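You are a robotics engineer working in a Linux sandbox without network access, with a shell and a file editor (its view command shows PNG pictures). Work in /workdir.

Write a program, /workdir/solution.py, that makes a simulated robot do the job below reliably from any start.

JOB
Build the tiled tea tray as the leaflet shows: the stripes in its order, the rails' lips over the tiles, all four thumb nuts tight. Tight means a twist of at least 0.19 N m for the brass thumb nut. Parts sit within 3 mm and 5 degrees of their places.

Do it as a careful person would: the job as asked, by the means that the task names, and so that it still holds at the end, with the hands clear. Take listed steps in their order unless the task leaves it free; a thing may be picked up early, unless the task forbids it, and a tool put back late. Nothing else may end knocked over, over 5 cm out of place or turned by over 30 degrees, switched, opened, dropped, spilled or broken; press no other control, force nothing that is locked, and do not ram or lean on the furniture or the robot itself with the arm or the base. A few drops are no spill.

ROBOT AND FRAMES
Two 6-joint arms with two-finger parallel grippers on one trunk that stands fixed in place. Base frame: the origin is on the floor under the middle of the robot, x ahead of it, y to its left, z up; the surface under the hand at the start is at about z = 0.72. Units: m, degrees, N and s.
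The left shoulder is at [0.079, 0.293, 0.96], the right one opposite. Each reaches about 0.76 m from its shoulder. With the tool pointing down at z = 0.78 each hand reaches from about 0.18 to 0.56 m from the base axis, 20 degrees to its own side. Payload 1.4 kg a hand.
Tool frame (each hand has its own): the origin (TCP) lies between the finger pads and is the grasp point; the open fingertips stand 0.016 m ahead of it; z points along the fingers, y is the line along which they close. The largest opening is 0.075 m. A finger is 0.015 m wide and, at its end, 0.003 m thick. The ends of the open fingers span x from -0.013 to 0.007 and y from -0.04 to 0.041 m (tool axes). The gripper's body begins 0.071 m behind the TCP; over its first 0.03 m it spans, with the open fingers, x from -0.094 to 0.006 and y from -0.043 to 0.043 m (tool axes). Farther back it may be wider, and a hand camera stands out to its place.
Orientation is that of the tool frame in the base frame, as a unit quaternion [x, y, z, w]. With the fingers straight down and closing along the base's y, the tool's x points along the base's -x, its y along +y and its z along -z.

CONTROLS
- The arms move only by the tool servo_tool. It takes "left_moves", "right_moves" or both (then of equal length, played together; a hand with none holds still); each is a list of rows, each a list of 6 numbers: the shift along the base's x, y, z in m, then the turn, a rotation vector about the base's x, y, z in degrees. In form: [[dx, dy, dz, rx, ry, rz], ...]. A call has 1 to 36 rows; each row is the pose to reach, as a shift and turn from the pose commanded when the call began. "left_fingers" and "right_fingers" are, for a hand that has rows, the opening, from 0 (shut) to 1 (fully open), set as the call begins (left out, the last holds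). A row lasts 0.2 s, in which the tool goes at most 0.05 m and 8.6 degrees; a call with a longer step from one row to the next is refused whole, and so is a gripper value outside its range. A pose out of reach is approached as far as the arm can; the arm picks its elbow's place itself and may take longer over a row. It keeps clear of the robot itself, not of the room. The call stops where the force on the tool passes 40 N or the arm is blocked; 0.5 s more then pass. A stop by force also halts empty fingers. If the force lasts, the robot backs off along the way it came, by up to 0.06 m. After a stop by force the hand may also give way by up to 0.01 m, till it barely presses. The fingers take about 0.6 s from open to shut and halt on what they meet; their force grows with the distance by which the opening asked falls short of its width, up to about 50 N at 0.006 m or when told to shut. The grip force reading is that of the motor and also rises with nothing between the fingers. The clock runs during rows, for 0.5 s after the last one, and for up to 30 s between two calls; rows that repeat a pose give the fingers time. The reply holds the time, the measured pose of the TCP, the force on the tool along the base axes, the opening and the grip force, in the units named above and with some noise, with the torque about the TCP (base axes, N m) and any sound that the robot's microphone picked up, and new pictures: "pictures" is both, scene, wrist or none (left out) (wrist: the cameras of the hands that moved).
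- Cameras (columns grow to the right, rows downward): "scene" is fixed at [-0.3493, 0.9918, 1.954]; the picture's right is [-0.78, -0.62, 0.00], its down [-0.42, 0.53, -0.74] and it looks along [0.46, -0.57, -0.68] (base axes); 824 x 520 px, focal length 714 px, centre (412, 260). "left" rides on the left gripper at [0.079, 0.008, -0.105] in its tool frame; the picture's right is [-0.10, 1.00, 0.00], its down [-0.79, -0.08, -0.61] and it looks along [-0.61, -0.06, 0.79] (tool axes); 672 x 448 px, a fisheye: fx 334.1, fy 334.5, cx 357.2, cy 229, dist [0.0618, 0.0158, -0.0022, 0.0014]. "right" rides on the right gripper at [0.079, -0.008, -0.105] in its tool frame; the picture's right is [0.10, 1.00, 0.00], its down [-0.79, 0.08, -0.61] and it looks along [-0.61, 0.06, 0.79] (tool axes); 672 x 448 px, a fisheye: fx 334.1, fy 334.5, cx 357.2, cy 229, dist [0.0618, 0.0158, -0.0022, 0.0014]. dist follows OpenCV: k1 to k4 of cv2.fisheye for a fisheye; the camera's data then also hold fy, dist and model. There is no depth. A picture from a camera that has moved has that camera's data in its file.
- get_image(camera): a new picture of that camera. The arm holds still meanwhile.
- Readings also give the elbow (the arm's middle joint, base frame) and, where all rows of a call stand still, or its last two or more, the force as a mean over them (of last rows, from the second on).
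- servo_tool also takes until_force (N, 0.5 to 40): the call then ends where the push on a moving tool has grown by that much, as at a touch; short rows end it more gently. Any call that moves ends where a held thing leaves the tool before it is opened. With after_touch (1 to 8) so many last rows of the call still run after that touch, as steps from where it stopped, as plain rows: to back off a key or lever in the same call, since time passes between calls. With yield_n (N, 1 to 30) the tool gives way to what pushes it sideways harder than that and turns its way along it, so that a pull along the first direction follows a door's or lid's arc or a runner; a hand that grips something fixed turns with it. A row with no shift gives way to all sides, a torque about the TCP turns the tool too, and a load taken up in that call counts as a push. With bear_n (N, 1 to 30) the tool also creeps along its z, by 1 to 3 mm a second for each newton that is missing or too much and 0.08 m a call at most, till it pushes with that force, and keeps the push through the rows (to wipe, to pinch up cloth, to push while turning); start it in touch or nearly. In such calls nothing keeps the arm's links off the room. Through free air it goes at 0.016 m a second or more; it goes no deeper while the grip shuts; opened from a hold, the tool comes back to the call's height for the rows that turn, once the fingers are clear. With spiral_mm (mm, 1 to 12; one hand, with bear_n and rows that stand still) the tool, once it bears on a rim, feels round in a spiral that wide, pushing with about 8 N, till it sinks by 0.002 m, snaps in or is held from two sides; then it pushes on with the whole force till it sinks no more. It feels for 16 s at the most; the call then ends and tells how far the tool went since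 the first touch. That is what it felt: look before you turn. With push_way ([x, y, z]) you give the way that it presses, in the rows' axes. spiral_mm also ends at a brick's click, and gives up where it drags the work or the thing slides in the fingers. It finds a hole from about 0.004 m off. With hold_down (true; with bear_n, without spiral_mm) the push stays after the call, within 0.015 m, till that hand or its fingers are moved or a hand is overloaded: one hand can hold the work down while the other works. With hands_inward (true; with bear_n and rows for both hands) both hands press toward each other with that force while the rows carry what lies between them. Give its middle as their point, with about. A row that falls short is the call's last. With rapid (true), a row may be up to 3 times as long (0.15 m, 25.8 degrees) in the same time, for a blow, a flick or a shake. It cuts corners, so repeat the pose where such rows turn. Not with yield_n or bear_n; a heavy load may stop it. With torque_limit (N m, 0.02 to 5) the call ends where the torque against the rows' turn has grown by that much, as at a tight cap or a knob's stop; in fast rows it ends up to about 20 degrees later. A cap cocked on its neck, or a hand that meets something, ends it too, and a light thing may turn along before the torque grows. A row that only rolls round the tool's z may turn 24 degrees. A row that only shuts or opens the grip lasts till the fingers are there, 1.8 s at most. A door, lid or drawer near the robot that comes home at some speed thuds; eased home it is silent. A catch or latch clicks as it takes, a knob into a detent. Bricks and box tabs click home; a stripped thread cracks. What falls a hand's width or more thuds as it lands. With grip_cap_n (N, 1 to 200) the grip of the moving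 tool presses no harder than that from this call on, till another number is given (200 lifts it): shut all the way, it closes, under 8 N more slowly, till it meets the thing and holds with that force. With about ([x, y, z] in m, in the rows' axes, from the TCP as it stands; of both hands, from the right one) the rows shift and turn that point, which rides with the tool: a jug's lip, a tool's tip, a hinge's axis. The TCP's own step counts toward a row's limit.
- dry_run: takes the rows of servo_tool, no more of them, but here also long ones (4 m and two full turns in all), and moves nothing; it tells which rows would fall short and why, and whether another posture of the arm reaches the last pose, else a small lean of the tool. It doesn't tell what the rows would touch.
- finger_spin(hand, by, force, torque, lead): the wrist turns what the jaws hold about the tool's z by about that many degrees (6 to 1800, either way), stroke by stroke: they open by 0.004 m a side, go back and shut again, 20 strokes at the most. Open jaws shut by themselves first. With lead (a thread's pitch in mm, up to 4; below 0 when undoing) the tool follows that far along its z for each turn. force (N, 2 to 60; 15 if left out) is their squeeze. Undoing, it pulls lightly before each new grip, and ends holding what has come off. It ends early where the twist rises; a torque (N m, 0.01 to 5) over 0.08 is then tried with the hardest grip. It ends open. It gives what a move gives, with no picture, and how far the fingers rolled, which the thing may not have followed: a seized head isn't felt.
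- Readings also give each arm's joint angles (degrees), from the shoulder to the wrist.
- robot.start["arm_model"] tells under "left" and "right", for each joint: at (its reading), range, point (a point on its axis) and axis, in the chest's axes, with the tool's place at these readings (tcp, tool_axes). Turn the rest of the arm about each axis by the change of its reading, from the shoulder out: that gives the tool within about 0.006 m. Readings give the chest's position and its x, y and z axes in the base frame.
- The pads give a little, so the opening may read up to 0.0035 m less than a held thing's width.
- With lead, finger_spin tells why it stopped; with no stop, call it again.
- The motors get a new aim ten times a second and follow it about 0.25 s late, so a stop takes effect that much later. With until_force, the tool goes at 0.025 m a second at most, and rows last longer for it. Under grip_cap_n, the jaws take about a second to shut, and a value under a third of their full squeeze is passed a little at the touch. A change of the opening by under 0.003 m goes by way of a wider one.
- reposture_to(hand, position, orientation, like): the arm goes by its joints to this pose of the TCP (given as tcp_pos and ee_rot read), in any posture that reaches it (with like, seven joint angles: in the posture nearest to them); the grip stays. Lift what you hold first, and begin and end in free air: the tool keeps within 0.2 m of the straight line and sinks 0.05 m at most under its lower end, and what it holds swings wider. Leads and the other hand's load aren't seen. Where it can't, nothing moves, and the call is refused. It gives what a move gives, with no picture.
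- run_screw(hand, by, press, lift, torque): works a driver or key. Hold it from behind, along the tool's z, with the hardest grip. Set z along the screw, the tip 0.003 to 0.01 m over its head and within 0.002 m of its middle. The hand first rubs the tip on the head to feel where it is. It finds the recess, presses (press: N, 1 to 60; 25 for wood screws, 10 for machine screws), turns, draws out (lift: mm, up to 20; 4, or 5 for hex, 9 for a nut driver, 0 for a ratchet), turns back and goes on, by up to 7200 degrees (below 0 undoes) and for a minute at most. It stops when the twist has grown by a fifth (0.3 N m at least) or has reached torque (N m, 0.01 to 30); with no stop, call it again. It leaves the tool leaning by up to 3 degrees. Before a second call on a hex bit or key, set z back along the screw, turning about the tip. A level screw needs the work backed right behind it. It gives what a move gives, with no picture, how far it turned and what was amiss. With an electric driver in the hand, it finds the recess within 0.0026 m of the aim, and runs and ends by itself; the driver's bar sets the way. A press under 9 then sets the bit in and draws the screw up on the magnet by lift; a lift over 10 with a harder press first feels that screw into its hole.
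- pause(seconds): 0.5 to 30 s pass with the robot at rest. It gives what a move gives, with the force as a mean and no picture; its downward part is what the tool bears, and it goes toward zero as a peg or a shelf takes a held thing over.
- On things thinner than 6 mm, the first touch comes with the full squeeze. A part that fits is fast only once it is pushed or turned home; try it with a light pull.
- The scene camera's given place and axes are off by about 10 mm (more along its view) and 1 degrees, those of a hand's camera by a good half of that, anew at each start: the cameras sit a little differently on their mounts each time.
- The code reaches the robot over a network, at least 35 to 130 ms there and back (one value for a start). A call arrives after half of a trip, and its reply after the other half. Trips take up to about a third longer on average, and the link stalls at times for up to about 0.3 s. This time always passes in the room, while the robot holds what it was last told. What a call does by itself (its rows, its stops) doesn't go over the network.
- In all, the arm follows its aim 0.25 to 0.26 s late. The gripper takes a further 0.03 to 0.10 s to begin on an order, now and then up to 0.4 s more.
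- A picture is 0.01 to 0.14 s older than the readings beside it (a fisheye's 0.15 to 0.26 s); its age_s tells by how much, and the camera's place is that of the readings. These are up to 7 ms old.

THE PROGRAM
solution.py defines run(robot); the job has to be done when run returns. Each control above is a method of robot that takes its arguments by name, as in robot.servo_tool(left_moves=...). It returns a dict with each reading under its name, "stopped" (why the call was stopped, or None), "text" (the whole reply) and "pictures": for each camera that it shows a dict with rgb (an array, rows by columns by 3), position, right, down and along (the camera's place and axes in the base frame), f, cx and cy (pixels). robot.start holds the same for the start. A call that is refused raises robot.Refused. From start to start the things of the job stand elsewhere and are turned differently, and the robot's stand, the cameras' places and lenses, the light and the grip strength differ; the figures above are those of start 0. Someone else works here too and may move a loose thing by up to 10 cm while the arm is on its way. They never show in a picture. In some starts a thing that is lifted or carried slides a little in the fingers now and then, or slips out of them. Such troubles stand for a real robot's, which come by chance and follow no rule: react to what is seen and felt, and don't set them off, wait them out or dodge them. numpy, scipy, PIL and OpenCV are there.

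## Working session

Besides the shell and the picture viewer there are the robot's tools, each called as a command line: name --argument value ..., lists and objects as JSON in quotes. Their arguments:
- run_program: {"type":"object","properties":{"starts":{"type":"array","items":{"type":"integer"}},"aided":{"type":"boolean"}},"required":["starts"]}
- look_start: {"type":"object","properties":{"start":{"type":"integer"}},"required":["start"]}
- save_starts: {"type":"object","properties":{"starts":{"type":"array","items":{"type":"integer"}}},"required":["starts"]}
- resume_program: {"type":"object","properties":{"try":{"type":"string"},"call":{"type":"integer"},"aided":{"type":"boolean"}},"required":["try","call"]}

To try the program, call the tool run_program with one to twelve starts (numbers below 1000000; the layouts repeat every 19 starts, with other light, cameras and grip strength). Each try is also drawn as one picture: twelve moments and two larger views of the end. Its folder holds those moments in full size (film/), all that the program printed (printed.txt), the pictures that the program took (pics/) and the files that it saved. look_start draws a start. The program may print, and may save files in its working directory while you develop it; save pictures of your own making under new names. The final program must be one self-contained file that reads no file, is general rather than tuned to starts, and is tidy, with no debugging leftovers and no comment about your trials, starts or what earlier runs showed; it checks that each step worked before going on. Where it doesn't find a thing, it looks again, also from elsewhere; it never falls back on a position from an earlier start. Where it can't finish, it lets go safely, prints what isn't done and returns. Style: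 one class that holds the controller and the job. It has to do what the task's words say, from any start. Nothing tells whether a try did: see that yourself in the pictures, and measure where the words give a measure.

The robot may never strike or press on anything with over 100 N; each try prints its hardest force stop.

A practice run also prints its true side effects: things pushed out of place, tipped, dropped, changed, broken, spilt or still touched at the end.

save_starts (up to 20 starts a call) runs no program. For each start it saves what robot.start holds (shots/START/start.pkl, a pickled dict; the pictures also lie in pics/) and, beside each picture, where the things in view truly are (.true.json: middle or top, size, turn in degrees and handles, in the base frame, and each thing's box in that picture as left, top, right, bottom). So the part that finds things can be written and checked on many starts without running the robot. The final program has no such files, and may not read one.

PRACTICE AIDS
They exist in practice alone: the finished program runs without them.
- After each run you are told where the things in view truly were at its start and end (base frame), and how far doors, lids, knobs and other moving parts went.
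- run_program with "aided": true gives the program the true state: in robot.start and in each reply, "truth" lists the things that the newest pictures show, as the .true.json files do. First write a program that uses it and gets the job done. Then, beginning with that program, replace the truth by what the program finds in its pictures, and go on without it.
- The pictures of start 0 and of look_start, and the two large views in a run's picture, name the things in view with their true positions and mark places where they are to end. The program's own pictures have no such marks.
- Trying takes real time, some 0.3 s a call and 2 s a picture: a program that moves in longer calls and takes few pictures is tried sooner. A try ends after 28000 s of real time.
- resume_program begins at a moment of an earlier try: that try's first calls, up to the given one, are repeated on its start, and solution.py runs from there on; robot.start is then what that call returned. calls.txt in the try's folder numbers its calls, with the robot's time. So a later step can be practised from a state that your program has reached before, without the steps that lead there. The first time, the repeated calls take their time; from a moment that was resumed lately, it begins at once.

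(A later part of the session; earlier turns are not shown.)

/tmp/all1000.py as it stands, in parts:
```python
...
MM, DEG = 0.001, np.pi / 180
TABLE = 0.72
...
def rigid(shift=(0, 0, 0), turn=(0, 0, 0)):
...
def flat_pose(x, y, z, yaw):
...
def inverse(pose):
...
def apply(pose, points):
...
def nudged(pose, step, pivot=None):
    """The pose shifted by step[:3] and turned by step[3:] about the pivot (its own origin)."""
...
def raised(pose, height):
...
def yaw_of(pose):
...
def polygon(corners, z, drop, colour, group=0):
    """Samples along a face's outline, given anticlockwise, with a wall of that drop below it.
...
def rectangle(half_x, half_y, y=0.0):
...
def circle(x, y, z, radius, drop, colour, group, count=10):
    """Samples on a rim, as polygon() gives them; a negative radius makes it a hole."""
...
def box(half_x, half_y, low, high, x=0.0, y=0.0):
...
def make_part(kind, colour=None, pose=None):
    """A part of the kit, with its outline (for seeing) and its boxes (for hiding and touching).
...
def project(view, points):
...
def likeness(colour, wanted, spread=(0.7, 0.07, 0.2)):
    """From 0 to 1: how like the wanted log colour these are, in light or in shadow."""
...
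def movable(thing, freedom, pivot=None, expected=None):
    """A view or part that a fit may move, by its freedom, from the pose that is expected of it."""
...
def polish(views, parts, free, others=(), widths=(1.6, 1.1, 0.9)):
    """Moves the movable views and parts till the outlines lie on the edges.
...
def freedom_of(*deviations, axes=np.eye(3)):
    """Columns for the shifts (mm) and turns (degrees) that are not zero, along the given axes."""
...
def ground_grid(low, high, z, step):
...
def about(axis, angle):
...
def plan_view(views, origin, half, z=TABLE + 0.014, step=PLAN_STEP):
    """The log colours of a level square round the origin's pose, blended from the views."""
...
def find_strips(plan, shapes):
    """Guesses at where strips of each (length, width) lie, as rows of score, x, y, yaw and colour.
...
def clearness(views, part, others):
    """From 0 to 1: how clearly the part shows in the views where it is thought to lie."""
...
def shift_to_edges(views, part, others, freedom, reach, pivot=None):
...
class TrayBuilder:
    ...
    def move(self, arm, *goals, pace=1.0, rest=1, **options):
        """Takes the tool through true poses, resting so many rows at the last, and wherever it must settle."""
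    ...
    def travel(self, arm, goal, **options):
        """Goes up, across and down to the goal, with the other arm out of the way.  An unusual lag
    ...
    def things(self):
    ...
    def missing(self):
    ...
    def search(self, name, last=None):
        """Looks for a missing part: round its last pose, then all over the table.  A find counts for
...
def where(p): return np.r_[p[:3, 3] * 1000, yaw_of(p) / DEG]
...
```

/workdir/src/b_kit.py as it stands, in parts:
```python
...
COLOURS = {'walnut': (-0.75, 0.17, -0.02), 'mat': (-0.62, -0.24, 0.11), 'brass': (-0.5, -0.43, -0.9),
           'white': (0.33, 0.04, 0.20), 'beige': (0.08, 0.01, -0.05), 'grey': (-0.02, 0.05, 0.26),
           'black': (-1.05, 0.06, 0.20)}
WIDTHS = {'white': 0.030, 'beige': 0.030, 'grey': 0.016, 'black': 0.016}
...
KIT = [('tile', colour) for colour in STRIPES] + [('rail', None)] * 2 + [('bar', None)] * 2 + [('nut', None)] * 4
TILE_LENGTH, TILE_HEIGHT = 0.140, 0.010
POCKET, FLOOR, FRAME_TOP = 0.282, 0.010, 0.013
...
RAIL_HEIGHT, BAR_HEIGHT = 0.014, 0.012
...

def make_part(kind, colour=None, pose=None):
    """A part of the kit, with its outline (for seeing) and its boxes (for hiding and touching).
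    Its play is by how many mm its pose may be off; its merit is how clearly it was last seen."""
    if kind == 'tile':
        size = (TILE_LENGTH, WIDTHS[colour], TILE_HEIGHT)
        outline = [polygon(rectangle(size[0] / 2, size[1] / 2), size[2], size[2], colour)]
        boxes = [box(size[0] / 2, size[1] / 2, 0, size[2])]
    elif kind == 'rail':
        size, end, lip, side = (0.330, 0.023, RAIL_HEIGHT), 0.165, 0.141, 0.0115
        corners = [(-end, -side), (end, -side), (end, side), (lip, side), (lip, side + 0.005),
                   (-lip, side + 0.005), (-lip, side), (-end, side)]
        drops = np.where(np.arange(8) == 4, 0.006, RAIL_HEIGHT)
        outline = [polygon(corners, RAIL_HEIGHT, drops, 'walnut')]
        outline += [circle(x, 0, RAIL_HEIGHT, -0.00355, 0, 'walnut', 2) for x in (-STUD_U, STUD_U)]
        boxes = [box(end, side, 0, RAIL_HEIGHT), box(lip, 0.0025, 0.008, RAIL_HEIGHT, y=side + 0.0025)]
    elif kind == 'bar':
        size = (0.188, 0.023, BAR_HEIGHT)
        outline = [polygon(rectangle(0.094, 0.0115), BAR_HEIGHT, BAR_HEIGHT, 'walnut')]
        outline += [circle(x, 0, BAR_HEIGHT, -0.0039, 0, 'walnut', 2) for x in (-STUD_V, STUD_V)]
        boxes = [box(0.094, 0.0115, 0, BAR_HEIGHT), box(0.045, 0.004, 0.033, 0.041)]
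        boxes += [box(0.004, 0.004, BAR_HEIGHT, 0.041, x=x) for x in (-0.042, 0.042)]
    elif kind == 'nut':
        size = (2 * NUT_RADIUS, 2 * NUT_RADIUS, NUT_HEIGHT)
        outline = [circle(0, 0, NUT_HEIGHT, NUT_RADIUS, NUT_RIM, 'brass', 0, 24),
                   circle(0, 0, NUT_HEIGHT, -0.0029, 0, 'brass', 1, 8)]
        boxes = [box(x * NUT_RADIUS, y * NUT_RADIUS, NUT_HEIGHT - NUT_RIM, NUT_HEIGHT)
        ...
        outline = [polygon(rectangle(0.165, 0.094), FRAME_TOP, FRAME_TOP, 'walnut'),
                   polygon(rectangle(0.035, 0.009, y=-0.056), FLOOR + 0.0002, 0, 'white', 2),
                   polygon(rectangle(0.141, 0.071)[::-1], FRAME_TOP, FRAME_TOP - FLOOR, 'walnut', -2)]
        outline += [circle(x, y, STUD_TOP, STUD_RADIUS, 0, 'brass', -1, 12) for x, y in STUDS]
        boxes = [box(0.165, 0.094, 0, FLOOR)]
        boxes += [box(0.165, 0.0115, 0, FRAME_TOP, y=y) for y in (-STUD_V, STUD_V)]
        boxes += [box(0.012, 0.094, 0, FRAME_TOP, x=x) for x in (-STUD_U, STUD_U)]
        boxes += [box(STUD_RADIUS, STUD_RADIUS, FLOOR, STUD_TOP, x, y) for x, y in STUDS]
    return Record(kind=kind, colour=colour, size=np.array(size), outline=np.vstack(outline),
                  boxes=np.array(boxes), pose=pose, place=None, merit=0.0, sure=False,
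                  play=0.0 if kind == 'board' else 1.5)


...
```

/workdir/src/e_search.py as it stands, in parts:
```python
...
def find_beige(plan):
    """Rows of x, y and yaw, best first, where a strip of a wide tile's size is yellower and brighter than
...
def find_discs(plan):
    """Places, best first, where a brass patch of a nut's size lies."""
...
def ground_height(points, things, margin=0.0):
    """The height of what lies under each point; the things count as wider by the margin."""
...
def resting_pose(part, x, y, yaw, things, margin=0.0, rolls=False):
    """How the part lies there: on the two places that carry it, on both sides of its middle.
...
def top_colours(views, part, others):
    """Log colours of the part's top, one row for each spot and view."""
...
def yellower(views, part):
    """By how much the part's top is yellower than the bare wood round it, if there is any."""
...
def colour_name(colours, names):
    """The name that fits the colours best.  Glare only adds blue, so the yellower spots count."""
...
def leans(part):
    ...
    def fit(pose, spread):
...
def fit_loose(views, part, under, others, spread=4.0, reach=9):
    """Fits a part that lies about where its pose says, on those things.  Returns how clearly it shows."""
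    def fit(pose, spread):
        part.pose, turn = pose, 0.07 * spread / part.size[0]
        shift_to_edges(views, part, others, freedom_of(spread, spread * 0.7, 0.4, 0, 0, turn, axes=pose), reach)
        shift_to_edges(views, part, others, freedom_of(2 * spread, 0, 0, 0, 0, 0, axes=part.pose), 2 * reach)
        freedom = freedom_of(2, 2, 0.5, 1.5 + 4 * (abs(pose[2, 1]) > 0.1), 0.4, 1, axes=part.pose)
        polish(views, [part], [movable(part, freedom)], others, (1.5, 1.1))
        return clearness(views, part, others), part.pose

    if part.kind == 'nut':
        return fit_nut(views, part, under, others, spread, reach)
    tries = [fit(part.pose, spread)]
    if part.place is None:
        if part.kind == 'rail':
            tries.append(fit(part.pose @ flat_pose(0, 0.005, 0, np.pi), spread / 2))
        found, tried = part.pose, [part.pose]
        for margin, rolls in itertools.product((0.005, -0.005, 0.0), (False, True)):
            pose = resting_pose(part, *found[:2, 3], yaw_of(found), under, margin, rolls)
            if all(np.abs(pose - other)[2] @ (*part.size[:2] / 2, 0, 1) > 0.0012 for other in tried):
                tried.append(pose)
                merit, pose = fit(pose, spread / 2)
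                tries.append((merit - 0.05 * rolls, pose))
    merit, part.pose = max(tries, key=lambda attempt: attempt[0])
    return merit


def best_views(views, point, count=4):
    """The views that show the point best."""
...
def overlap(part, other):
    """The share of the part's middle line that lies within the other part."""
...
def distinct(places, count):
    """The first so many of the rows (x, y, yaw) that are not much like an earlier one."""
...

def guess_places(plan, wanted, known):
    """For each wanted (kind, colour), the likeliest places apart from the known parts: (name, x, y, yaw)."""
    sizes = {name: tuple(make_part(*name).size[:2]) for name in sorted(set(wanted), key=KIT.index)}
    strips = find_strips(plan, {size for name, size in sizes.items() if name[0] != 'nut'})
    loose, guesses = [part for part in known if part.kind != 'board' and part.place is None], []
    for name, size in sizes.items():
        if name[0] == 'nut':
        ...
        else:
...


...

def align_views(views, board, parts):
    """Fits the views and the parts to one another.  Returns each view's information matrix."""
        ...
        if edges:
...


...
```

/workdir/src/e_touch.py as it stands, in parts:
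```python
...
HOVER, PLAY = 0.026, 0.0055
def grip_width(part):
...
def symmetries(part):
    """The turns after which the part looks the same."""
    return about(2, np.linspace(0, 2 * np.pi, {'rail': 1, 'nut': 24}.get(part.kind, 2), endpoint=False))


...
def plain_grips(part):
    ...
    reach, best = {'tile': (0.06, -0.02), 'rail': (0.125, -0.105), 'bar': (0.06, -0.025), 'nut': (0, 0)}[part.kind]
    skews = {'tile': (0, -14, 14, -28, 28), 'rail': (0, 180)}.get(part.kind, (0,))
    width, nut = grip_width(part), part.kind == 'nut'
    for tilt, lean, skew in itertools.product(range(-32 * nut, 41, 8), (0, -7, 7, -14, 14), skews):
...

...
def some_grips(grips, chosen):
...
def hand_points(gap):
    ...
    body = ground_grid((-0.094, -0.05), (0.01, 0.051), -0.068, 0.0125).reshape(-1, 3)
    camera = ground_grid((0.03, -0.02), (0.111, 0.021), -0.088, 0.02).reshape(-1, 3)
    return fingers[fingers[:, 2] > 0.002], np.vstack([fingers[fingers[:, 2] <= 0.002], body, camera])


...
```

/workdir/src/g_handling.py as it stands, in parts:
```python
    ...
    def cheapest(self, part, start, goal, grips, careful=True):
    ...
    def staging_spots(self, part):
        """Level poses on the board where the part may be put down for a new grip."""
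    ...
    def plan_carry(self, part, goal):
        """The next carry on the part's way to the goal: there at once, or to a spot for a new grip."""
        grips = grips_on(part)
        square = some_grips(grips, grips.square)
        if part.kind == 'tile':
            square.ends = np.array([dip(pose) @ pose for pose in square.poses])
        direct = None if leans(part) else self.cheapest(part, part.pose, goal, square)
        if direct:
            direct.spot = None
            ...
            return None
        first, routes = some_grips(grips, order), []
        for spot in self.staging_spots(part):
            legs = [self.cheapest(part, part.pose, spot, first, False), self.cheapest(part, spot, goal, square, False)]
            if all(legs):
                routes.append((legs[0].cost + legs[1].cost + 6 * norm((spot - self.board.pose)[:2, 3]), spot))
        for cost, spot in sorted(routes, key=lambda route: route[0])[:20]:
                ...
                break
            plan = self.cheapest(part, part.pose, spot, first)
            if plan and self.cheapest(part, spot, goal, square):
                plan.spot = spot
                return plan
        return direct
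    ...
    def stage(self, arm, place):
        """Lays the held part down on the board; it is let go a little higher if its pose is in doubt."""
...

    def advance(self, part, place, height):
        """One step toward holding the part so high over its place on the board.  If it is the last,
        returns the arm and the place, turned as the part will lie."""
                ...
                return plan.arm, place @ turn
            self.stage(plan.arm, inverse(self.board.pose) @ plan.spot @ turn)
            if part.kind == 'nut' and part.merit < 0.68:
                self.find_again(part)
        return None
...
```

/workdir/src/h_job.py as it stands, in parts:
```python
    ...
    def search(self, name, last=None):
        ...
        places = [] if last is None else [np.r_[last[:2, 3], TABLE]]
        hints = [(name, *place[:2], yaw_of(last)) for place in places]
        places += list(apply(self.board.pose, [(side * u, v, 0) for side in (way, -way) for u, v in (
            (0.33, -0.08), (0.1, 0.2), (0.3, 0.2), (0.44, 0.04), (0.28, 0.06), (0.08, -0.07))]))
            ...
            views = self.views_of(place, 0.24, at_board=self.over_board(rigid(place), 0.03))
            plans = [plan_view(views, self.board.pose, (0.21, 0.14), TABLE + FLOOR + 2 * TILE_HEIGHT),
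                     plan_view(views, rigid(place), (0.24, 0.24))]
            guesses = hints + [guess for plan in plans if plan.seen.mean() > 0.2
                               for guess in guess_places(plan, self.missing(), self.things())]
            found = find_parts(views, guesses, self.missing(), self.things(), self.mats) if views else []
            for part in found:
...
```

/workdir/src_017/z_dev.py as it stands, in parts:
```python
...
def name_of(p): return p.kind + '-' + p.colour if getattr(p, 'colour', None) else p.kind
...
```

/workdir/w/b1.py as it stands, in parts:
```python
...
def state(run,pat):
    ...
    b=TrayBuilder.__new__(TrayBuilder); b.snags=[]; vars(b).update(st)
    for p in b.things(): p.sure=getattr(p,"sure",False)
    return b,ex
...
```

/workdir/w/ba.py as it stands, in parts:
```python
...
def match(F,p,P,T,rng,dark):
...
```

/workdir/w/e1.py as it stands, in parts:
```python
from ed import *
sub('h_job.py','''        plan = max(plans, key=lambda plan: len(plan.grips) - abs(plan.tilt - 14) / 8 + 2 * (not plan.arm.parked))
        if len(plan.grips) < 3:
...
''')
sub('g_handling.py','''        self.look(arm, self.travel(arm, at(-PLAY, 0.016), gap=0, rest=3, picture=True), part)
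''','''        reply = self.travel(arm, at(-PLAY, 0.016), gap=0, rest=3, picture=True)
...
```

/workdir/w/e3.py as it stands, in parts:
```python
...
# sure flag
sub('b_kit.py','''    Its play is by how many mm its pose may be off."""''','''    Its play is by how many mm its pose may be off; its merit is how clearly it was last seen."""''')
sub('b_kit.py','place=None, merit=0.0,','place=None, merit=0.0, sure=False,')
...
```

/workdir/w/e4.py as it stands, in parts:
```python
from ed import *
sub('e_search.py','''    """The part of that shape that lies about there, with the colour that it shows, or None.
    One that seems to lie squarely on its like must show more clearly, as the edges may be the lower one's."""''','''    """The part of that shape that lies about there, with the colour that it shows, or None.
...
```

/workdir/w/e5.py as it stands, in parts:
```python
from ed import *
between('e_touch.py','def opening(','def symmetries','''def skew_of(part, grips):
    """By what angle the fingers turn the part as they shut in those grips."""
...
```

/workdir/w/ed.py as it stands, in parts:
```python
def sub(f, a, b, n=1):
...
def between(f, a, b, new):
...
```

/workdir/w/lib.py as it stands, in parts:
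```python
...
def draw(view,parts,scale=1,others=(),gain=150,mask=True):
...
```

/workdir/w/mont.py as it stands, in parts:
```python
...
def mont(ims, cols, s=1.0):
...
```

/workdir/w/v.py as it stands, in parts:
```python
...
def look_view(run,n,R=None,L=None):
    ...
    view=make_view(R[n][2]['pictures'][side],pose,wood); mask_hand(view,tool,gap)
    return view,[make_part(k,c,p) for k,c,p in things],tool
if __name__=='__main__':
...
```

```bash
cd /workdir/w; cat > t1.py <<'EOF'
from v import *
run='015_start103'
vs=[look_view(run,n) for n in (333,336,337)]
views=[v[0] for v in vs]
def tipped():
    p=make_part('bar'); p.size=np.array([.188,.012,.023])
    p.outline=np.vstack([polygon(rectangle(.094,.006),.023,.023,'walnut')])
    p.boxes=np.array([box(.094,.006,0,.023)]); return p
plan=plan_view(views,flat_pose(.6,-.22,0,0),(.2,.2),TABLE+.028)
g=find_strips(plan,[(.188,.012)])[(.188,.012)]; g=g[np.argsort(-g[:,0])[:5]]; print(g.round(3))
g2=find_strips(plan_view(views,flat_pose(.6,-.22,0,0),(.2,.2)),[(.188,.023)])[(.188,.023)]; print(g2[np.argsort(-g2[:,0])[:5]].round(3))
p=tipped(); p.pose=flat_pose(*g[0,1:3],.728,g[0,3])
if p.pose[1,1]>0: p.pose=p.pose@about(2,np.pi)
for r in (12,8): shift_to_edges(views,p,[],freedom_of(4,4,1,0,0,2,axes=p.pose),r)
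p0=p.pose; ims=[]
for roll in (0,-16):
    p.pose=p0@nudged(np.eye(4),np.r_[0,0,0,roll*DEG,0,0],np.array([0,.006,0]))
    shift_to_edges(views,p,[],freedom_of(4,4,.5,0,0,2,axes=p.pose),9)
    polish(views,[p],[movable(p,freedom_of(2,2,1,8,.4,1,axes=p.pose))],[],(2,1.5,1.1))
    print(roll,clearness(views,p,[]),where(p.pose),np.arcsin(p.pose[2,1])/DEG)
    for v in views:
        im=draw(v,[p],1.4,mask=False,gain=120)
        pts=np.array([(x,.031,.0115) for x in np.linspace(-.035,.035,8)]+[(x,y,.0115) for x in (-.042,.042) for y in (.008,.015,.022)])
        for u in project(v,apply(p.pose,pts))*1.4: cv2.circle(im,tuple(int(a) for a in u),2,(255,0,0),-1)
        ims.append(im[:500,400:940])
cv2.imwrite('a.png',mont(ims,3))
EOF
python t1.py
```

```text
[[ 0.33  0.58 -0.15  0.73 -0.65  0.21  0.05]
 [ 0.28  0.58 -0.15  0.68 -0.65  0.21  0.05]
 [ 0.19  0.46 -0.09  0.   -1.85  0.1  -0.36]
 [ 0.14  0.47 -0.06  0.05 -2.84  0.16  0.  ]
 [ 0.05  0.58 -0.15  0.79 -0.65  0.2   0.05]]
[[ 0.28  0.48 -0.06  0.05 -0.85  0.21 -0.07]
 [ 0.21  0.47 -0.06  0.   -0.86  0.2  -0.07]
 [ 0.2   0.49 -0.03  0.   -1.59  0.12  0.18]
 [ 0.05  0.49 -0.08  0.31 -1.49  0.06 -0.23]
 [ 0.04  0.55 -0.19  0.58 -1.18 -0.17 -0.08]]
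0 0.558721578592115 [ 575.39 -155.26  729.56 -139.33] 0.6848406558462676
-16 0.4816152034537173 [ 572.02 -153.11  731.93 -138.98] -11.197193015441817
```

View /workdir/w/a.png

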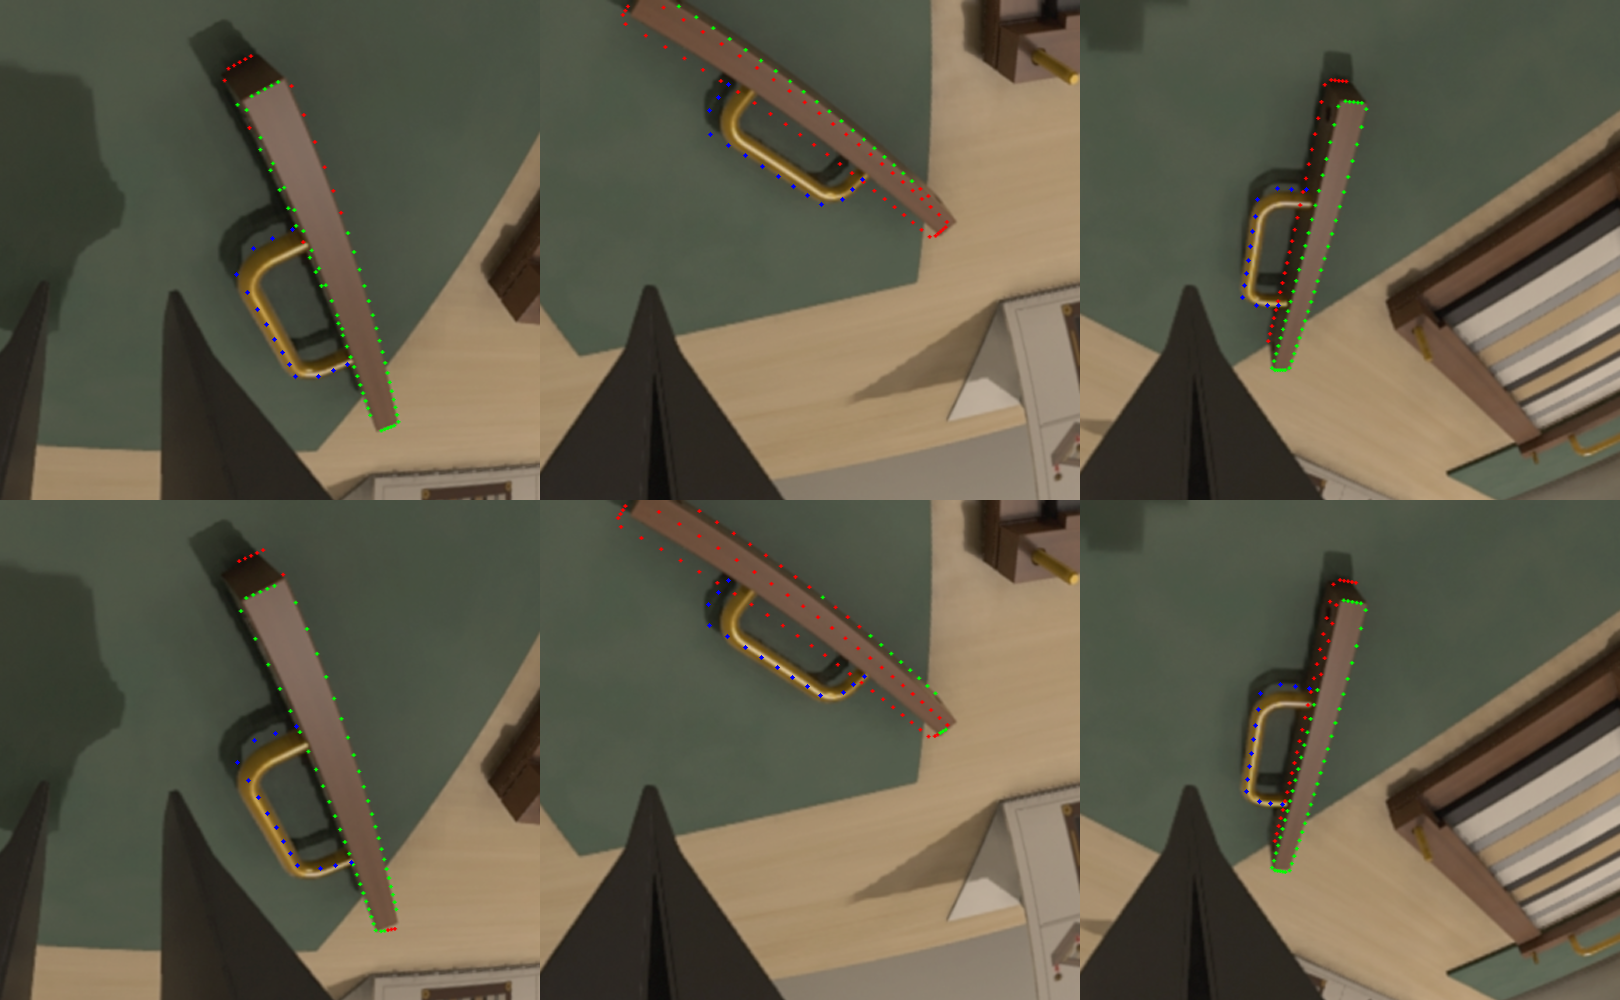

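```bash
cd /workdir/w; cat > e2.py <<'EOF'
from ed import *
sub('b_kit.py','''def make_part(kind, colour=None, pose=None):
    """A part of the kit, with its outline (for seeing) and its boxes (for hiding and touching).
    Its play is by how many mm its pose may be off; its merit is how clearly it was last seen."""
    if kind == 'tile':
        size = (TILE_LENGTH, WIDTHS[colour], TILE_HEIGHT)
''','''def make_part(kind, colour=None, pose=None, tipped=False):
    """A part of the kit, with its outline (for seeing) and its boxes (for hiding and touching).
    A tile or bar that is tipped lies on its side, with its top toward y.  A part's play is by how
    many mm its pose may be off; its merit is how clearly it was last seen."""
    if kind == 'tile':
        size = (TILE_LENGTH, TILE_HEIGHT, WIDTHS[colour]) if tipped else (TILE_LENGTH, WIDTHS[colour], TILE_HEIGHT)
''')
sub('b_kit.py','''    elif kind == 'bar':
        size = (0.188, 0.023, BAR_HEIGHT)
''','''    elif kind == 'bar' and tipped:
        size = (0.188, BAR_HEIGHT, 0.023)
        outline = [polygon(rectangle(0.094, BAR_HEIGHT / 2), 0.023, 0.023, 'walnut'),
                   polygon(rectangle(0.028, 0.003, y=0.029), 0.0125, 0, 'brass', 2)]
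        boxes = [box(0.094, BAR_HEIGHT / 2, 0, 0.023), box(0.04, 0.013, 0.008, 0.0125, y=0.019)]
    elif kind == 'bar':
        size = (0.188, 0.023, BAR_HEIGHT)
''')
sub('b_kit.py','''    return Record(kind=kind, colour=colour, size=np.array(size), outline=np.vstack(outline),
                  boxes=np.array(boxes), pose=pose, place=None, merit=0.0, sure=False,
                  play=0.0 if kind == 'board' else 1.5)
''','''    return Record(kind=kind, colour=colour, size=np.array(size), outline=np.vstack(outline),
                  boxes=np.array(boxes), pose=pose, tipped=tipped, place=None, merit=0.0, sure=False,
                  play=0.0 if kind == 'board' else 1.5, sided=kind == 'rail' or kind == 'bar' and tipped)
''')
sub('e_touch.py','''    return about(2, np.linspace(0, 2 * np.pi, {'rail': 1, 'nut': 24}.get(part.kind, 2), endpoint=False))
''','''    return about(2, np.linspace(0, 2 * np.pi, 24 if part.kind == 'nut' else 2 - part.sided, endpoint=False))
''')
sub('e_touch.py','''    skews = {'tile': (0, -14, 14, -28, 28), 'rail': (0, 180)}.get(part.kind, (0,))
''','''    skews = (0, -14, 14, -28, 28) if part.kind == 'tile' else (0, 180)[:1 + part.sided]
''')
sub('e_touch.py','''    camera = ground_grid((0.03, -0.02), (0.111, 0.021), -0.088, 0.02).reshape(-1, 3)
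    return fingers[fingers[:, 2] > 0.002], np.vstack([fingers[fingers[:, 2] <= 0.002], body, camera])
''','''    flanks = list(itertools.product((-0.094, -0.06, -0.025, 0.006), (-0.05, 0.05), (-0.09, -0.115, -0.14)))
    camera = ground_grid((0.03, -0.02), (0.111, 0.021), -0.088, 0.02).reshape(-1, 3)
    return fingers[fingers[:, 2] > 0.002], np.vstack([fingers[fingers[:, 2] <= 0.002], body, flanks, camera])
''')
sub('e_search.py','''        if part.kind == 'rail':
            tries.append(fit(part.pose @ flat_pose(0, 0.005, 0, np.pi), spread / 2))
''','''        if part.sided:
            tries.append(fit(part.pose @ flat_pose(0, 0.005 * (part.kind == 'rail'), 0, np.pi), spread / 2))
''')
between('e_search.py','def guess_places(','def align_views(','''def guess_places(plan, wanted, known, tipped=False):
    """For each wanted (kind, colour), the likeliest places apart from the known parts, as parts that lie there."""
    names = [name for name in sorted(set(wanted), key=KIT.index) if not tipped or name[0] in ('tile', 'bar')]
    sizes = {name: tuple(make_part(*name, tipped=tipped).size[:2]) for name in names}
    strips = find_strips(plan, {size for name, size in sizes.items() if name[0] != 'nut'})
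    loose, guesses = [part for part in known if part.kind != 'board' and part.place is None], []
    for name, size in sizes.items():
        if name[0] == 'nut':
            lists = [np.array([(x, y, 0) for x, y in find_discs(plan)]).reshape(-1, 3)]
        else:
            spread = (0.6, 0.25, 0.5) if name[0] == 'bar' else (0.6, 0.08, 0.17)
            like = likeness(strips[size][:, 4:], COLOURS[name[1] or 'walnut'], spread)
            order = np.argsort(-strips[size][:, 0] - np.log(like + 1e-9))
            lists = [strips[size][order[like[order] > 0.1], 1:4]]
            lists += [find_beige(plan)] if name[1] == 'beige' and not tipped else []
        for places in lists:
            count = 4 if tipped else 5 + 2 * wanted.count(name) + 6 * (len(sizes) < 3)
            for rank, (x, y, yaw) in enumerate(distinct(places[ground_height(places * (1, 1, 0), loose) == TABLE], count)):
                guesses.append((rank, make_part(*name, flat_pose(x, y, TABLE, yaw), tipped)))
    return [part for _, part in sorted(guesses, key=lambda guess: guess[0])]


def fit_guess(views, part, known, mats):
    """The part of that shape that lies about there, with the colour that it shows, or None.
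    One that seems to lie squarely on its like is none: the edges are the lower one's."""
    views = best_views(views, np.r_[part.pose[:2, 3], TABLE + 0.01])
    part.pose = part.pose @ rigid((0, -0.0025 * (part.kind == 'rail'), 0))
    part.merit = fit_loose(views, part, mats + known, known)
    if part.merit < 0.4 or part.kind == 'nut':
        return part if part.merit >= 0.4 else None
    own = [colour for colour in WIDTHS if WIDTHS[colour] == WIDTHS.get(part.colour)] or ['walnut']
    colour = colour_name(top_colours(views, part, known), own + ['mat', 'walnut', 'beige'])
    if colour not in own or colour == 'beige' and part.pose[2, 3] < TABLE + 0.003 and yellower(views, part) < 0.015:
        return None
    found = make_part(part.kind, colour if part.kind == 'tile' else None, part.pose, part.tipped)
    found.merit, sunk = part.merit, Record(size=part.size, pose=raised(part.pose, -part.size[2]))
    return None if any(overlap(sunk, other) > 0.7 for other in known if other.colour == colour) else found


def doubtful(part):
    return not part.sure and part.merit < (0.57 if part.colour == 'beige' or part.tipped else 0.48)


def find_parts(views, guesses, wanted, known, mats):
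    """Finds as many as it can of the wanted (kind, colour) pairs, apart from the known parts."""
    found = []
    for guess in guesses:
        name, sure = (guess.kind, guess.colour), [part for part in found if part.merit > 0.62]
        guess.pose = resting_pose(guess, *guess.pose[:2, 3], yaw_of(guess.pose), mats + known)
        if (sum((part.kind, part.colour) == name for part in sure) < wanted.count(name) + (guess.kind == 'bar')
                and all(overlap(guess, part) < 0.3 or part.size[0] < guess.size[0] for part in sure)):
            found += filter(None, [fit_guess(views, guess, known, mats)])
    chosen, wanted = [], list(wanted)
    for part in sorted(found, key=lambda part: -part.merit - 0.5 * (part.kind == 'rail')):
        if (part.kind, part.colour) in wanted and all(overlap(part, other) < 0.3 for other in chosen + known):
            wanted.remove((part.kind, part.colour))
            chosen.append(part)
    return chosen


''')
sub('h_job.py','''        hints = [(name, *place[:2], yaw_of(last)) for place in places]
''','')
sub('h_job.py','''            plans = [plan_view(views, self.board.pose, (0.21, 0.14), TABLE + FLOOR + 2 * TILE_HEIGHT),
                     plan_view(views, rigid(place), (0.24, 0.24))]
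            guesses = hints + [guess for plan in plans if plan.seen.mean() > 0.2
                               for guess in guess_places(plan, self.missing(), self.things())]
''','''            guesses = [] if last is None else [make_part(*name, last)]
            for origin, half, height, tipped in ((self.board.pose, (0.21, 0.14), 0.03, False),
                                                 (rigid(place), (0.24, 0.24), 0.014, False),
                                                 (rigid(place), (0.2, 0.2), 0.028, True)):
                plan = plan_view(views, origin, half, TABLE + height)
                guesses += guess_places(plan, self.missing(), self.things(), tipped) if plan.seen.mean() > 0.2 else []
''')
sub('g_handling.py','''        direct = None if leans(part) else self.cheapest(part, part.pose, goal, square)
''','''        direct = None if leans(part) or part.tipped else self.cheapest(part, part.pose, goal, square)
''')
sub('g_handling.py','''        first, routes = some_grips(grips, order), []
        for spot in self.staging_spots(part):
            legs = [self.cheapest(part, part.pose, spot, first, False), self.cheapest(part, spot, goal, square, False)]
''','''        first, routes = some_grips(grips, order), []
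        roll = raised(about(0, 55 * DEG), 0.003 + 0.4 * part.size[1]) if part.tipped else np.eye(4)
        for spot in self.staging_spots(part):
            legs = [self.cheapest(part, part.pose, spot @ roll, first, False), self.cheapest(part, spot, goal, square, False)]
''')
sub('g_handling.py','''            plan = self.cheapest(part, part.pose, spot, first)
            if plan and self.cheapest(part, spot, goal, square):
                plan.spot = spot
''','''            plan = self.cheapest(part, part.pose, spot @ roll, first)
            if plan and self.cheapest(part, spot, goal, square):
                plan.spot = spot @ roll
''')
sub('g_handling.py','''        """The next carry on the part's way to the goal: there at once, or to a spot for a new grip."""
''','''        """The next carry on the part's way to the goal: there at once, or to a spot for a new grip.
        A tipped part is rolled there so far that it will fall on its underside."""
''')
sub('g_handling.py','''    def advance(self, part, place, height):
''','''    def tip_over(self, arm, pose):
        """Lets go of the held part in that rolled pose, and draws the fingers out from under it."""
        part, goal = arm.held, pose @ inverse(arm.grip)
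        self.travel(arm, raised(goal, 0.012), rest=3)
        self.move(arm, goal, pace=0.2, rest=2, may_stop=True)
        arm.held, back = None, goal @ rigid((0, 0, -0.022))
        self.move(arm, gap=grip_width(part) + 0.006, rest=2)
        self.move(arm, back, raised(back, HOVER), pace=0.3)

    def advance(self, part, place, height):
''')
sub('g_handling.py','''            self.stage(plan.arm, inverse(self.board.pose) @ plan.spot @ turn)
            if part.kind == 'nut' and part.merit < 0.68:
''','''            if part.tipped:
                self.tip_over(plan.arm, plan.spot @ turn)
            else:
                self.stage(plan.arm, inverse(self.board.pose) @ plan.spot @ turn)
            if part.tipped or part.kind == 'nut' and part.merit < 0.68:
''')
EOF
python e2.py; cd ..; python build.py w/x12.py; cat src/z_dev.py | sed -n 1,109p | grep -n 'things\|make_part\|def ' ; cat w/c8.py | head -30; cat w/lib.py | head -20
```

```text
2703 lines
11:def _fmt(a):
17:def dbg(*a):
23:def mmdeg(step): return np.asarray(step) / np.repeat([MM, DEG], 3)
24:def name_of(p): return p.kind + '-' + p.colour if getattr(p, 'colour', None) else p.kind
25:def where(p): return np.r_[p[:3, 3] * 1000, yaw_of(p) / DEG]
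28:def dbg_servo(self, arm, reply):
34:def dbg_plan(part, plan):
40:def _carry_on(self, indices):
49:def dbg_look(self, arm, view, old, focus, near, share, firm):
59:            _pk.dump((_S.calls, arm.side, view.pose, arm.wood, tool, arm.gap, [(t.kind, t.colour, t.pose) for t in self.things()]), f)
62:def dbg_fit(m): dbg('fit rms', len(m), np.sqrt((mmdeg(m) ** 2).mean(0)) * 10, '(x0.1)')
65:def dbg_save(self, name, *extra):
73:    def __init__(self, robot):
78:    def keep(self, name, k, r):
85:    def __getattr__(self, name):
86:        def call(**k):
94:def run(robot):
from v import *
from b1 import state
import lib,time
def scan(run,pat,z,hints=()):
    b,(views,place)=state(run,pat)
    for p in b.things(): p.sure=False
    t=time.time(); plan=plan_view(views,rigid(place),(0.24,0.24),TABLE+z)
    found=find_parts(views,plan,b.missing(),b.things(),b.mats)
    print(run,pat,z,b.missing(),[(name_of(p),where(p.pose),round(p.merit,2)) for p in found],'%.1fs'%(time.time()-t))
    return b,views,plan
if __name__=='__main__':
    ims=[]
    for z in (.014,.028):
        b,views,plan=scan('017_start117','0242_scan',z)
        ims.append(cv2.resize(np.clip(np.exp(plan.colour[...,0])*140,0,255).astype(np.uint8)[::-1,::-1],None,fx=2,fy=2))
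        print([(g[0][1],np.round(np.r_[g[1]*1000,g[2]*1000,g[3]/DEG%180]).tolist()) for g in guess_places(plan,b.missing(),b.things())])
    cv2.imwrite('a.png',np.hstack(ims))
import sys,glob,pickle,json,time,os
sys.path.insert(0,'/workdir/w')
_src=''.join(open(_f).read() for _f in sorted(glob.glob('/workdir/src/[a-z]_*.py'))); open('/tmp/all%d.py'%os.getuid(),'w').write(_src)
exec(compile(_src,'/tmp/all%d.py'%os.getuid(),'exec'))
from mont import mont
from geo import load, truth
np.set_printoptions(suppress=True,precision=2,linewidth=190)
def show_rgb(view,gain=150):
    return (255*np.clip(balanced(view,view.image)[...,::-1]*np.array([.72,1,1.18])*gain/255,0,1)**.75).astype(np.uint8)
def draw(view,parts,scale=1,others=(),gain=150,mask=True):
    im=show_rgb(view,gain)
    if mask:
        cs,_=cv2.findContours(view.clear,cv2.RETR_LIST,cv2.CHAIN_APPROX_NONE); cv2.drawContours(im,cs,-1,(255,120,0),1)
    im=cv2.resize(im,None,fx=scale,fy=scale,interpolation=cv2.INTER_CUBIC)
    for p in parts:
        e=measure(view,p,[q for q in (*parts,*others) if q is not p],3)
        if e is None: continue
        w,_=agreement(e,1.3)
        for u,k in zip(project(view,e.points),w):
            cv2.circle(im,tuple(np.round(((u+.5)*scale-.5)*16).astype(int).tolist()),int(14+5*scale),(0,255,0) if k>.35 else (0,0,255),-1,cv2.LINE_AA,4)
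```

```bash
cd /workdir/w; sed -i 's/\[(t.kind, t.colour, t.pose) for t in self.things()\]/[(t.kind, t.colour, t.pose, t.tipped) for t in self.things()]/' ../src/z_dev.py; sed -i "s/def name_of(p): return p.kind + '-' + p.colour if getattr(p, 'colour', None) else p.kind/def name_of(p): return (p.kind + '-' + p.colour if getattr(p, 'colour', None) else p.kind) + '-TIPPED' * p.tipped/" ../src/z_dev.py
sed -i 's/\[make_part(k,c,p) for k,c,p in things\]/[make_part(*t) for t in things]/' v.py
sed -i 's/for p in b.things(): p.sure=getattr(p,"sure",False)/b.slid=getattr(b,"slid",0.)\n    for p in b.things(): p.sure=getattr(p,"sure",False); p.tipped=getattr(p,"tipped",False); p.sided=getattr(p,"sided",p.kind=="rail")/' b1.py
cat > c8.py <<'EOF'
"python c8.py glob... : repeats the search's analysis on saved scans"
from v import *
from b1 import state
import lib,time
def scan(run,pat):
    self,(views,place)=state(run,pat)
    line=[l for l in open('/workdir/runs/%s/log.txt'%run) if re.match(r' *%d +[0-9.]+ scan'%int(pat[:4]),l)]
    m=re.search(r'found (.*)missing',line[0]) if line else None
    names=re.findall(r'(tile-[a-z]+|rail|bar|nut)',m.group(1)) if m else []
    if names:
        self.parts=self.parts[:len(self.parts)-sum(1 for n,p in zip(names[::-1],self.parts[::-1]) if name_of(p).startswith(n))]
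    t=time.time(); guesses=[]
    if not views or not self.missing(): return
    for origin, half, height, tipped in ((self.board.pose, (0.21, 0.14), 0.03, False),(rigid(place), (0.24, 0.24), 0.014, False),(rigid(place), (0.2, 0.2), 0.028, True)):
        plan = plan_view(views, origin, half, TABLE + height)
        guesses += guess_places(plan, self.missing(), self.things(), tipped) if plan.seen.mean() > 0.2 else []
    found=find_parts(views,guesses,self.missing(),self.things(),self.mats)
    print(run,pat[:4],[n[1] or n[0] for n in self.missing()],[(name_of(p),where(p.pose).round().tolist(),round(float(p.merit),2)) for p in found],'| was',m.group(1)[:60] if m else '','%.1fs'%(time.time()-t),flush=True)
import re
if __name__=='__main__':
    for g in sys.argv[1:]:
        run,_,n=g.partition(':')
        for f in sorted(glob.glob('/workdir/runs/%s/st/*scan.pkl'%run)):
            if os.path.basename(f).startswith(n): scan(f.split('/')[3],os.path.basename(f)[:9])
EOF
export OMP_NUM_THREADS=1; ls ../runs/015_start103/st | grep scan | head -14 | tr '\n' ' '; ls ../runs/017_start113/st | grep scan | tr '\n' ' '; echo; timeout 500 python c8.py 015_start103:03 > t1.txt & timeout 500 python c8.py 017_start113 > t2.txt; wait; cat t1.txt t2.txt | cut -c1-220
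```

```text
0337_scan.pkl 0339_scan.pkl 0342_scan.pkl 0345_scan.pkl 0347_scan.pkl 0349_scan.pkl 0352_scan.pkl 0354_scan.pkl 0356_scan.pkl 0358_scan.pkl 0360_scan.pkl 0362_scan.pkl 0364_scan.pkl 0369_scan.pkl 0124_scan.pkl 0126_scan.pkl 0136_scan.pkl 0155_scan.pkl 0192_scan.pkl 0194_scan.pkl 0196_scan.pkl 0198_scan.pkl 0200_scan.pkl 0202_scan.pkl 0204_scan.pkl 0207_scan.pkl 0209_scan.pkl 0211_scan.pkl 0213_scan.pkl 0215_scan.pkl 0217_scan.pkl 0219_scan.pkl 0222_scan.pkl 0224_scan.pkl 0226_scan.pkl 0228_scan.pkl 0230_scan.pkl 0232_scan.pkl 0235_scan.pkl 0237_scan.pkl 0239_scan.pkl 0241_scan.pkl 0243_scan.pkl 0245_scan.pkl 0249_scan.pkl 0252_scan.pkl 0254_scan.pkl 0256_scan.pkl 0258_scan.pkl 0260_scan.pkl 0262_scan.pkl 0265_scan.pkl 0267_scan.pkl 0269_scan.pkl 0271_scan.pkl 0273_scan.pkl 0275_scan.pkl 0277_scan.pkl 0280_scan.pkl 0282_scan.pkl 0284_scan.pkl 0286_scan.pkl 0288_scan.pkl 0290_scan.pkl 0293_scan.pkl 0295_scan.pkl 0297_scan.pkl 0299_scan.pkl 0301_scan.pkl 0303_scan.pkl 0307_scan.pkl 0310_scan.pkl 0312_scan.pkl 0314_scan.pkl 0316_scan.pkl 0318_scan.pkl 0320_scan.pkl 0323_scan.pkl 0325_scan.pkl 0327_scan.pkl 0329_scan.pkl 0331_scan.pkl 0333_scan.pkl 0335_scan.pkl 0338_scan.pkl 0340_scan.pkl 0342_scan.pkl 0344_scan.pkl 0346_scan.pkl 0348_scan.pkl 0351_scan.pkl 0353_scan.pkl 0355_scan.pkl 0357_scan.pkl 0359_scan.pkl 0361_scan.pkl 0365_scan.pkl 0368_scan.pkl 0370_scan.pkl 0372_scan.pkl 0374_scan.pkl 0376_scan.pkl 0378_scan.pkl 0381_scan.pkl 0383_scan.pkl 0385_scan.pkl 0387_scan.pkl 0389_scan.pkl 0391_scan.pkl 0394_scan.pkl 0396_scan.pkl 0398_scan.pkl 0400_scan.pkl 0402_scan.pkl 0404_scan.pkl 0406_scan.pkl 0409_scan.pkl 0411_scan.pkl 0413_scan.pkl 0415_scan.pkl 0417_scan.pkl 0419_scan.pkl 0426_scan.pkl 0429_scan.pkl 0431_scan.pkl 0433_scan.pkl 0435_scan.pkl 0437_scan.pkl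 0439_scan.pkl 0442_scan.pkl 0444_scan.pkl 0446_scan.pkl 0448_scan.pkl 0450_scan.pkl 0452_scan.pkl 0454_scan.pkl 0457_scan.pkl 0459_scan.pkl 0461_scan.pkl 0463_scan.pkl 0465_scan.pkl 0467_scan.pkl 0470_scan.pkl 0472_scan.pkl 0474_scan.pkl 0476_scan.pkl 0478_scan.pkl 0480_scan.pkl 0484_scan.pkl 0487_scan.pkl 0489_scan.pkl 0491_scan.pkl 
015_start103 0337 ['bar'] [('bar-TIPPED', [577.0, -152.0, 725.0, -139.0], 0.6)] | was  11.6s
015_start103 0339 ['bar'] [('bar', [469.0, -68.0, 740.0, 5.0], 0.42)] | was  17.1s
015_start103 0342 ['bar'] [('bar-TIPPED', [592.0, -143.0, 728.0, -139.0], 0.48)] | was  10.6s
015_start103 0345 ['bar'] [('bar-TIPPED', [576.0, -154.0, 729.0, -139.0], 0.7)] | was  12.6s
015_start103 0347 ['bar'] [('bar', [547.0, 7.0, 747.0, 91.0], 0.48)] | was  7.8s
015_start103 0349 ['bar'] [('bar-TIPPED', [577.0, -154.0, 727.0, -139.0], 0.68)] | was  13.7s
015_start103 0352 ['bar'] [] | was  15.0s
015_start103 0354 ['bar'] [] | was  14.1s
015_start103 0356 ['bar'] [] | was  6.2s
015_start103 0358 ['bar'] [('bar', [466.0, 263.0, 759.0, -180.0], 0.66)] | was  9.5s
015_start103 0360 ['bar'] [] | was  7.7s
015_start103 0362 ['bar'] [] | was  11.7s
015_start103 0364 ['bar'] [] | was  14.0s
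015_start103 0369 ['bar'] [] | was  15.6s
015_start103 0372 ['bar'] [('bar-TIPPED', [599.0, -136.0, 728.0, -139.0], 0.48)] | was  9.0s
015_start103 0375 ['bar'] [('bar-TIPPED', [576.0, -154.0, 729.0, -139.0], 0.72)] | was  11.1s
015_start103 0377 ['bar'] [('bar', [535.0, 20.0, 741.0, -89.0], 0.48)] | was  7.9s
015_start103 0379 ['bar'] [('bar-TIPPED', [576.0, -154.0, 728.0, -139.0], 0.72)] | was  15.0s
015_start103 0382 ['bar'] [] | was  14.4s
015_start103 0384 ['bar'] [] | was  15.4s
015_start103 0386 ['bar'] [] | was  7.5s
015_start103 0388 ['bar'] [('bar', [466.0, 262.0, 759.0, -179.0], 0.68)] | was  11.0s
015_start103 0390 ['bar'] [] | was  7.4s
015_start103 0392 ['bar'] [] | was  10.9s
015_start103 0394 ['bar'] [] | was  15.6s
015_start103 0399 ['bar'] [] | was  18.2s
017_start113 0124 ['black'] [] | was  5.5s
017_start113 0126 ['black'] [('tile-black', [327.0, 253.0, 727.0, 2.0], 0.78)] | was tile-black [326.8 252.6 727.4 2.2] 0.78  4.8s
017_start113 0136 ['black'] [('tile-black', [325.0, 253.0, 728.0, 2.0], 0.8)] | was tile-black [325.1 252.8 728.4 1.7] 0.81  4.9s
017_start113 0155 ['white'] [('tile-white', [465.0, 257.0, 729.0, 1.0], 0.9)] | was tile-white [465.3 257.4 728.7 1.3] 0.84  3.4s
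017_start113 0192 ['beige'] [('tile-beige', [373.0, 57.0, 740.0, 2.0], 0.96)] | was  3.2s
017_start113 0194 ['beige'] [('tile-beige', [369.0, 59.0, 740.0, 2.0], 0.72)] | was  3.1s
017_start113 0196 ['beige'] [('tile-beige', [392.0, -141.0, 733.0, 0.0], 0.41)] | was tile-beige [493.9 290.2 727.8 -0.3] 0.43  13.8s
017_start113 0198 ['beige'] [('tile-beige', [376.0, 57.0, 740.0, -0.0], 0.91)] | was  6.3s
017_start113 0200 ['beige'] [('tile-beige-TIPPED', [495.0, 279.0, 728.0, -0.0], 0.91)] | was  15.2s
017_start113 0202 ['beige'] [('tile-beige', [369.0, 56.0, 740.0, 1.0], 0.67)] | was  2.9s
017_start113 0204 ['beige'] [] | was  14.3s
017_start113 0207 ['beige'] [('tile-beige', [371.0, 16.0, 740.0, 1.0], 0.69)] | was  3.3s
017_start113 0209 ['beige'] [('tile-beige', [831.0, -271.0, 720.0, 90.0], 0.45)] | was tile-beige [830.6 -270.6 720.4 89.7] 0.45  12.0s
017_start113 0211 ['beige'] [] | was  13.6s
017_start113 0213 ['beige'] [] | was  7.3s
017_start113 0215 ['beige'] [('tile-beige', [370.0, 15.0, 740.0, 2.0], 0.66)] | was tile-beige [311.2 -192.4 725.4 177.9] 0.46  3.1s
017_start113 0217 ['beige'] [] | was  18.5s
017_start113 0219 ['beige'] [('tile-beige-TIPPED', [236.0, -407.0, 729.0, 82.0], 0.46)] | was  12.5s
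017_start113 0222 ['beige'] [('tile-beige', [370.0, 58.0, 740.0, 2.0], 0.7)] | was  3.1s
017_start113 0224 ['beige'] [('tile-beige', [392.0, -141.0, 733.0, 1.0], 0.41)] | was  11.5s
017_start113 0226 ['beige'] [('tile-beige', [377.0, 61.0, 740.0, -4.0], 0.72)] | was  5.1s
017_start113 0228 ['beige'] [('tile-beige-TIPPED', [496.0, 279.0, 728.0, -0.0], 0.91)] | was  14.0s
017_start113 0230 ['beige'] [('tile-beige', [369.0, 56.0, 740.0, 2.0], 0.67)] | was tile-beige [497.2 448.8 719.2 -178.8] 0.41  2.9s
017_start113 0232 ['beige'] [('tile-beige', [397.0, -150.0, 733.0, 1.0], 0.4)] | was  13.7s
017_start113 0235 ['beige'] [('tile-beige', [371.0, 15.0, 740.0, 1.0], 0.7)] | was  3.3s
017_start113 0237 ['beige'] [('tile-beige', [830.0, -270.0, 720.0, 89.0], 0.46)] | was tile-beige [830.4 -270.2 720.5 89.5] 0.46  12.4s
017_start113 0239 ['beige'] [] | was  14.5s
017_start113 0241 ['beige'] [] | was  8.3s
017_start113 0243 ['beige'] [('tile-beige', [370.0, 12.0, 740.0, 2.0], 0.65)] | was tile-beige [316.5 -194.5 727.8 -178.8] 0.46  3.3s
017_start113 0245 ['beige'] [] | was  20.6s
017_start113 0249 ['beige'] [('tile-beige', [785.0, -80.0, 720.0, 21.0], 0.52)] | was tile-beige [785.2 -79.9 720.3 20.7] 0.52  11.1s
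017_start113 0252 ['beige'] [('tile-beige', [370.0, 57.0, 740.0, 2.0], 0.69)] | was  3.1s
017_start113 0254 ['beige'] [('tile-beige', [396.0, -141.0, 733.0, 2.0], 0.4)] | was  13.3s
017_start113 0256 ['beige'] [('tile-beige', [376.0, 56.0, 740.0, 1.0], 0.91)] | was  5.3s
017_start113 0258 ['beige'] [('tile-beige-TIPPED', [495.0, 279.0, 728.0, -0.0], 0.91)] | was  16.2s
017_start113 0260 ['beige'] [('tile-beige-TIPPED', [495.0, 279.0, 728.0, -0.0], 0.86)] | was  15.7s
017_start113 0262 ['beige'] [] | was  12.8s
017_start113 0265 ['beige'] [('tile-beige', [371.0, 16.0, 740.0, 1.0], 0.7)] | was  2.7s
017_start113 0267 ['beige'] [('tile-beige', [830.0, -270.0, 721.0, 90.0], 0.46)] | was tile-beige [830.1 -270.3 720.6 89.6] 0.40  9.0s
017_start113 0269 ['beige'] [] | was  11.2s
017_start113 0271 ['beige'] [] | was  7.0s
017_start113 0273 ['beige'] [('tile-beige', [369.0, 14.0, 740.0, 2.0], 0.65)] | was tile-beige [311.1 -192.5 725.4 177.8] 0.45  2.6s
017_start113 0275 ['beige'] [] | was  14.8s
017_start113 0277 ['beige'] [('tile-beige-TIPPED', [747.0, -104.0, 720.0, 20.0], 0.61)] | was tile-beige [787.1 -76.5 719.8 22.2] 0.44  9.4s
017_start113 0280 ['beige'] [('tile-beige', [370.0, 58.0, 740.0, 2.0], 0.71)] | was  2.5s
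017_start113 0282 ['beige'] [('tile-beige-TIPPED', [494.0, 281.0, 727.0, 178.0], 0.56)] | was  9.9s
017_start113 0284 ['beige'] [('tile-beige', [377.0, 58.0, 740.0, -0.0], 0.91)] | was  5.4s
017_start113 0286 ['beige'] [('tile-beige-TIPPED', [496.0, 279.0, 728.0, -0.0], 0.93)] | was  12.5s
017_start113 0288 ['beige'] [('tile-beige-TIPPED', [495.0, 279.0, 728.0, -0.0], 0.86)] | was  15.6s
017_start113 0290 ['beige'] [('tile-beige', [524.0, 292.0, 728.0, -0.0], 0.4)] | was tile-beige [524.1 291.6 727.6 -0.3] 0.34  12.5s
017_start113 0293 ['beige'] [('tile-beige', [371.0, 15.0, 740.0, 1.0], 0.71)] | was  2.6s
017_start113 0295 ['beige'] [('tile-beige', [831.0, -271.0, 720.0, 89.0], 0.45)] | was tile-beige [830.7 -270.7 720.3 89.4] 0.39  9.9s
017_start113 0297 ['beige'] [] | was tile-beige [787.0 -79.1 720.0 21.2] 0.52  11.8s
017_start113 0299 ['beige'] [] | was  6.7s
017_start113 0301 ['beige'] [('tile-beige', [370.0, 14.0, 740.0, 2.0], 0.67)] | was tile-beige [311.5 -192.8 725.8 177.8] 0.45  2.6s
```

```bash
cd /workdir; python w/v.py 017_start113 191 197 015_start103 357 358 -c 2; grep -E 'PLAN|TROUBLE|STEP' runs/017_start113/log.txt | sed -n 18,32p | cut -c1-150
```

```text
 137  354.6 PLAN tile-black [325.4 253.0 728.0 1.6] left cost 0.14 off -20.00 rot [0.0 0.0 0.0] spot None
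 150  375.0 STEP 7 tile 7
 151  378.9 TROUBLE the tile is not where it was
 156  394.1 PLAN tile-white [466.0 257.6 728.0 1.2] left cost 0.41 off -40.00 rot [0.0 0.0 0.0] spot None
 172  418.7 STEP 8 tile 8
 173  424.0 PLAN tile-grey [542.7 373.1 728.0 3.1] left cost 0.16 off -20.00 rot [0.0 0.0 0.0] spot None
 187  447.8 STEP 9 tile 9
 188  452.1 TROUBLE the tile is not where it was
 245  843.7 TROUBLE the tile is out of reach
 303 1233.0 TROUBLE the tile is out of reach
 361 1602.1 TROUBLE the tile is out of reach
 421 1966.2 TROUBLE the tile is not where it was
 480 2328.0 TROUBLE the tile is out of reach
```

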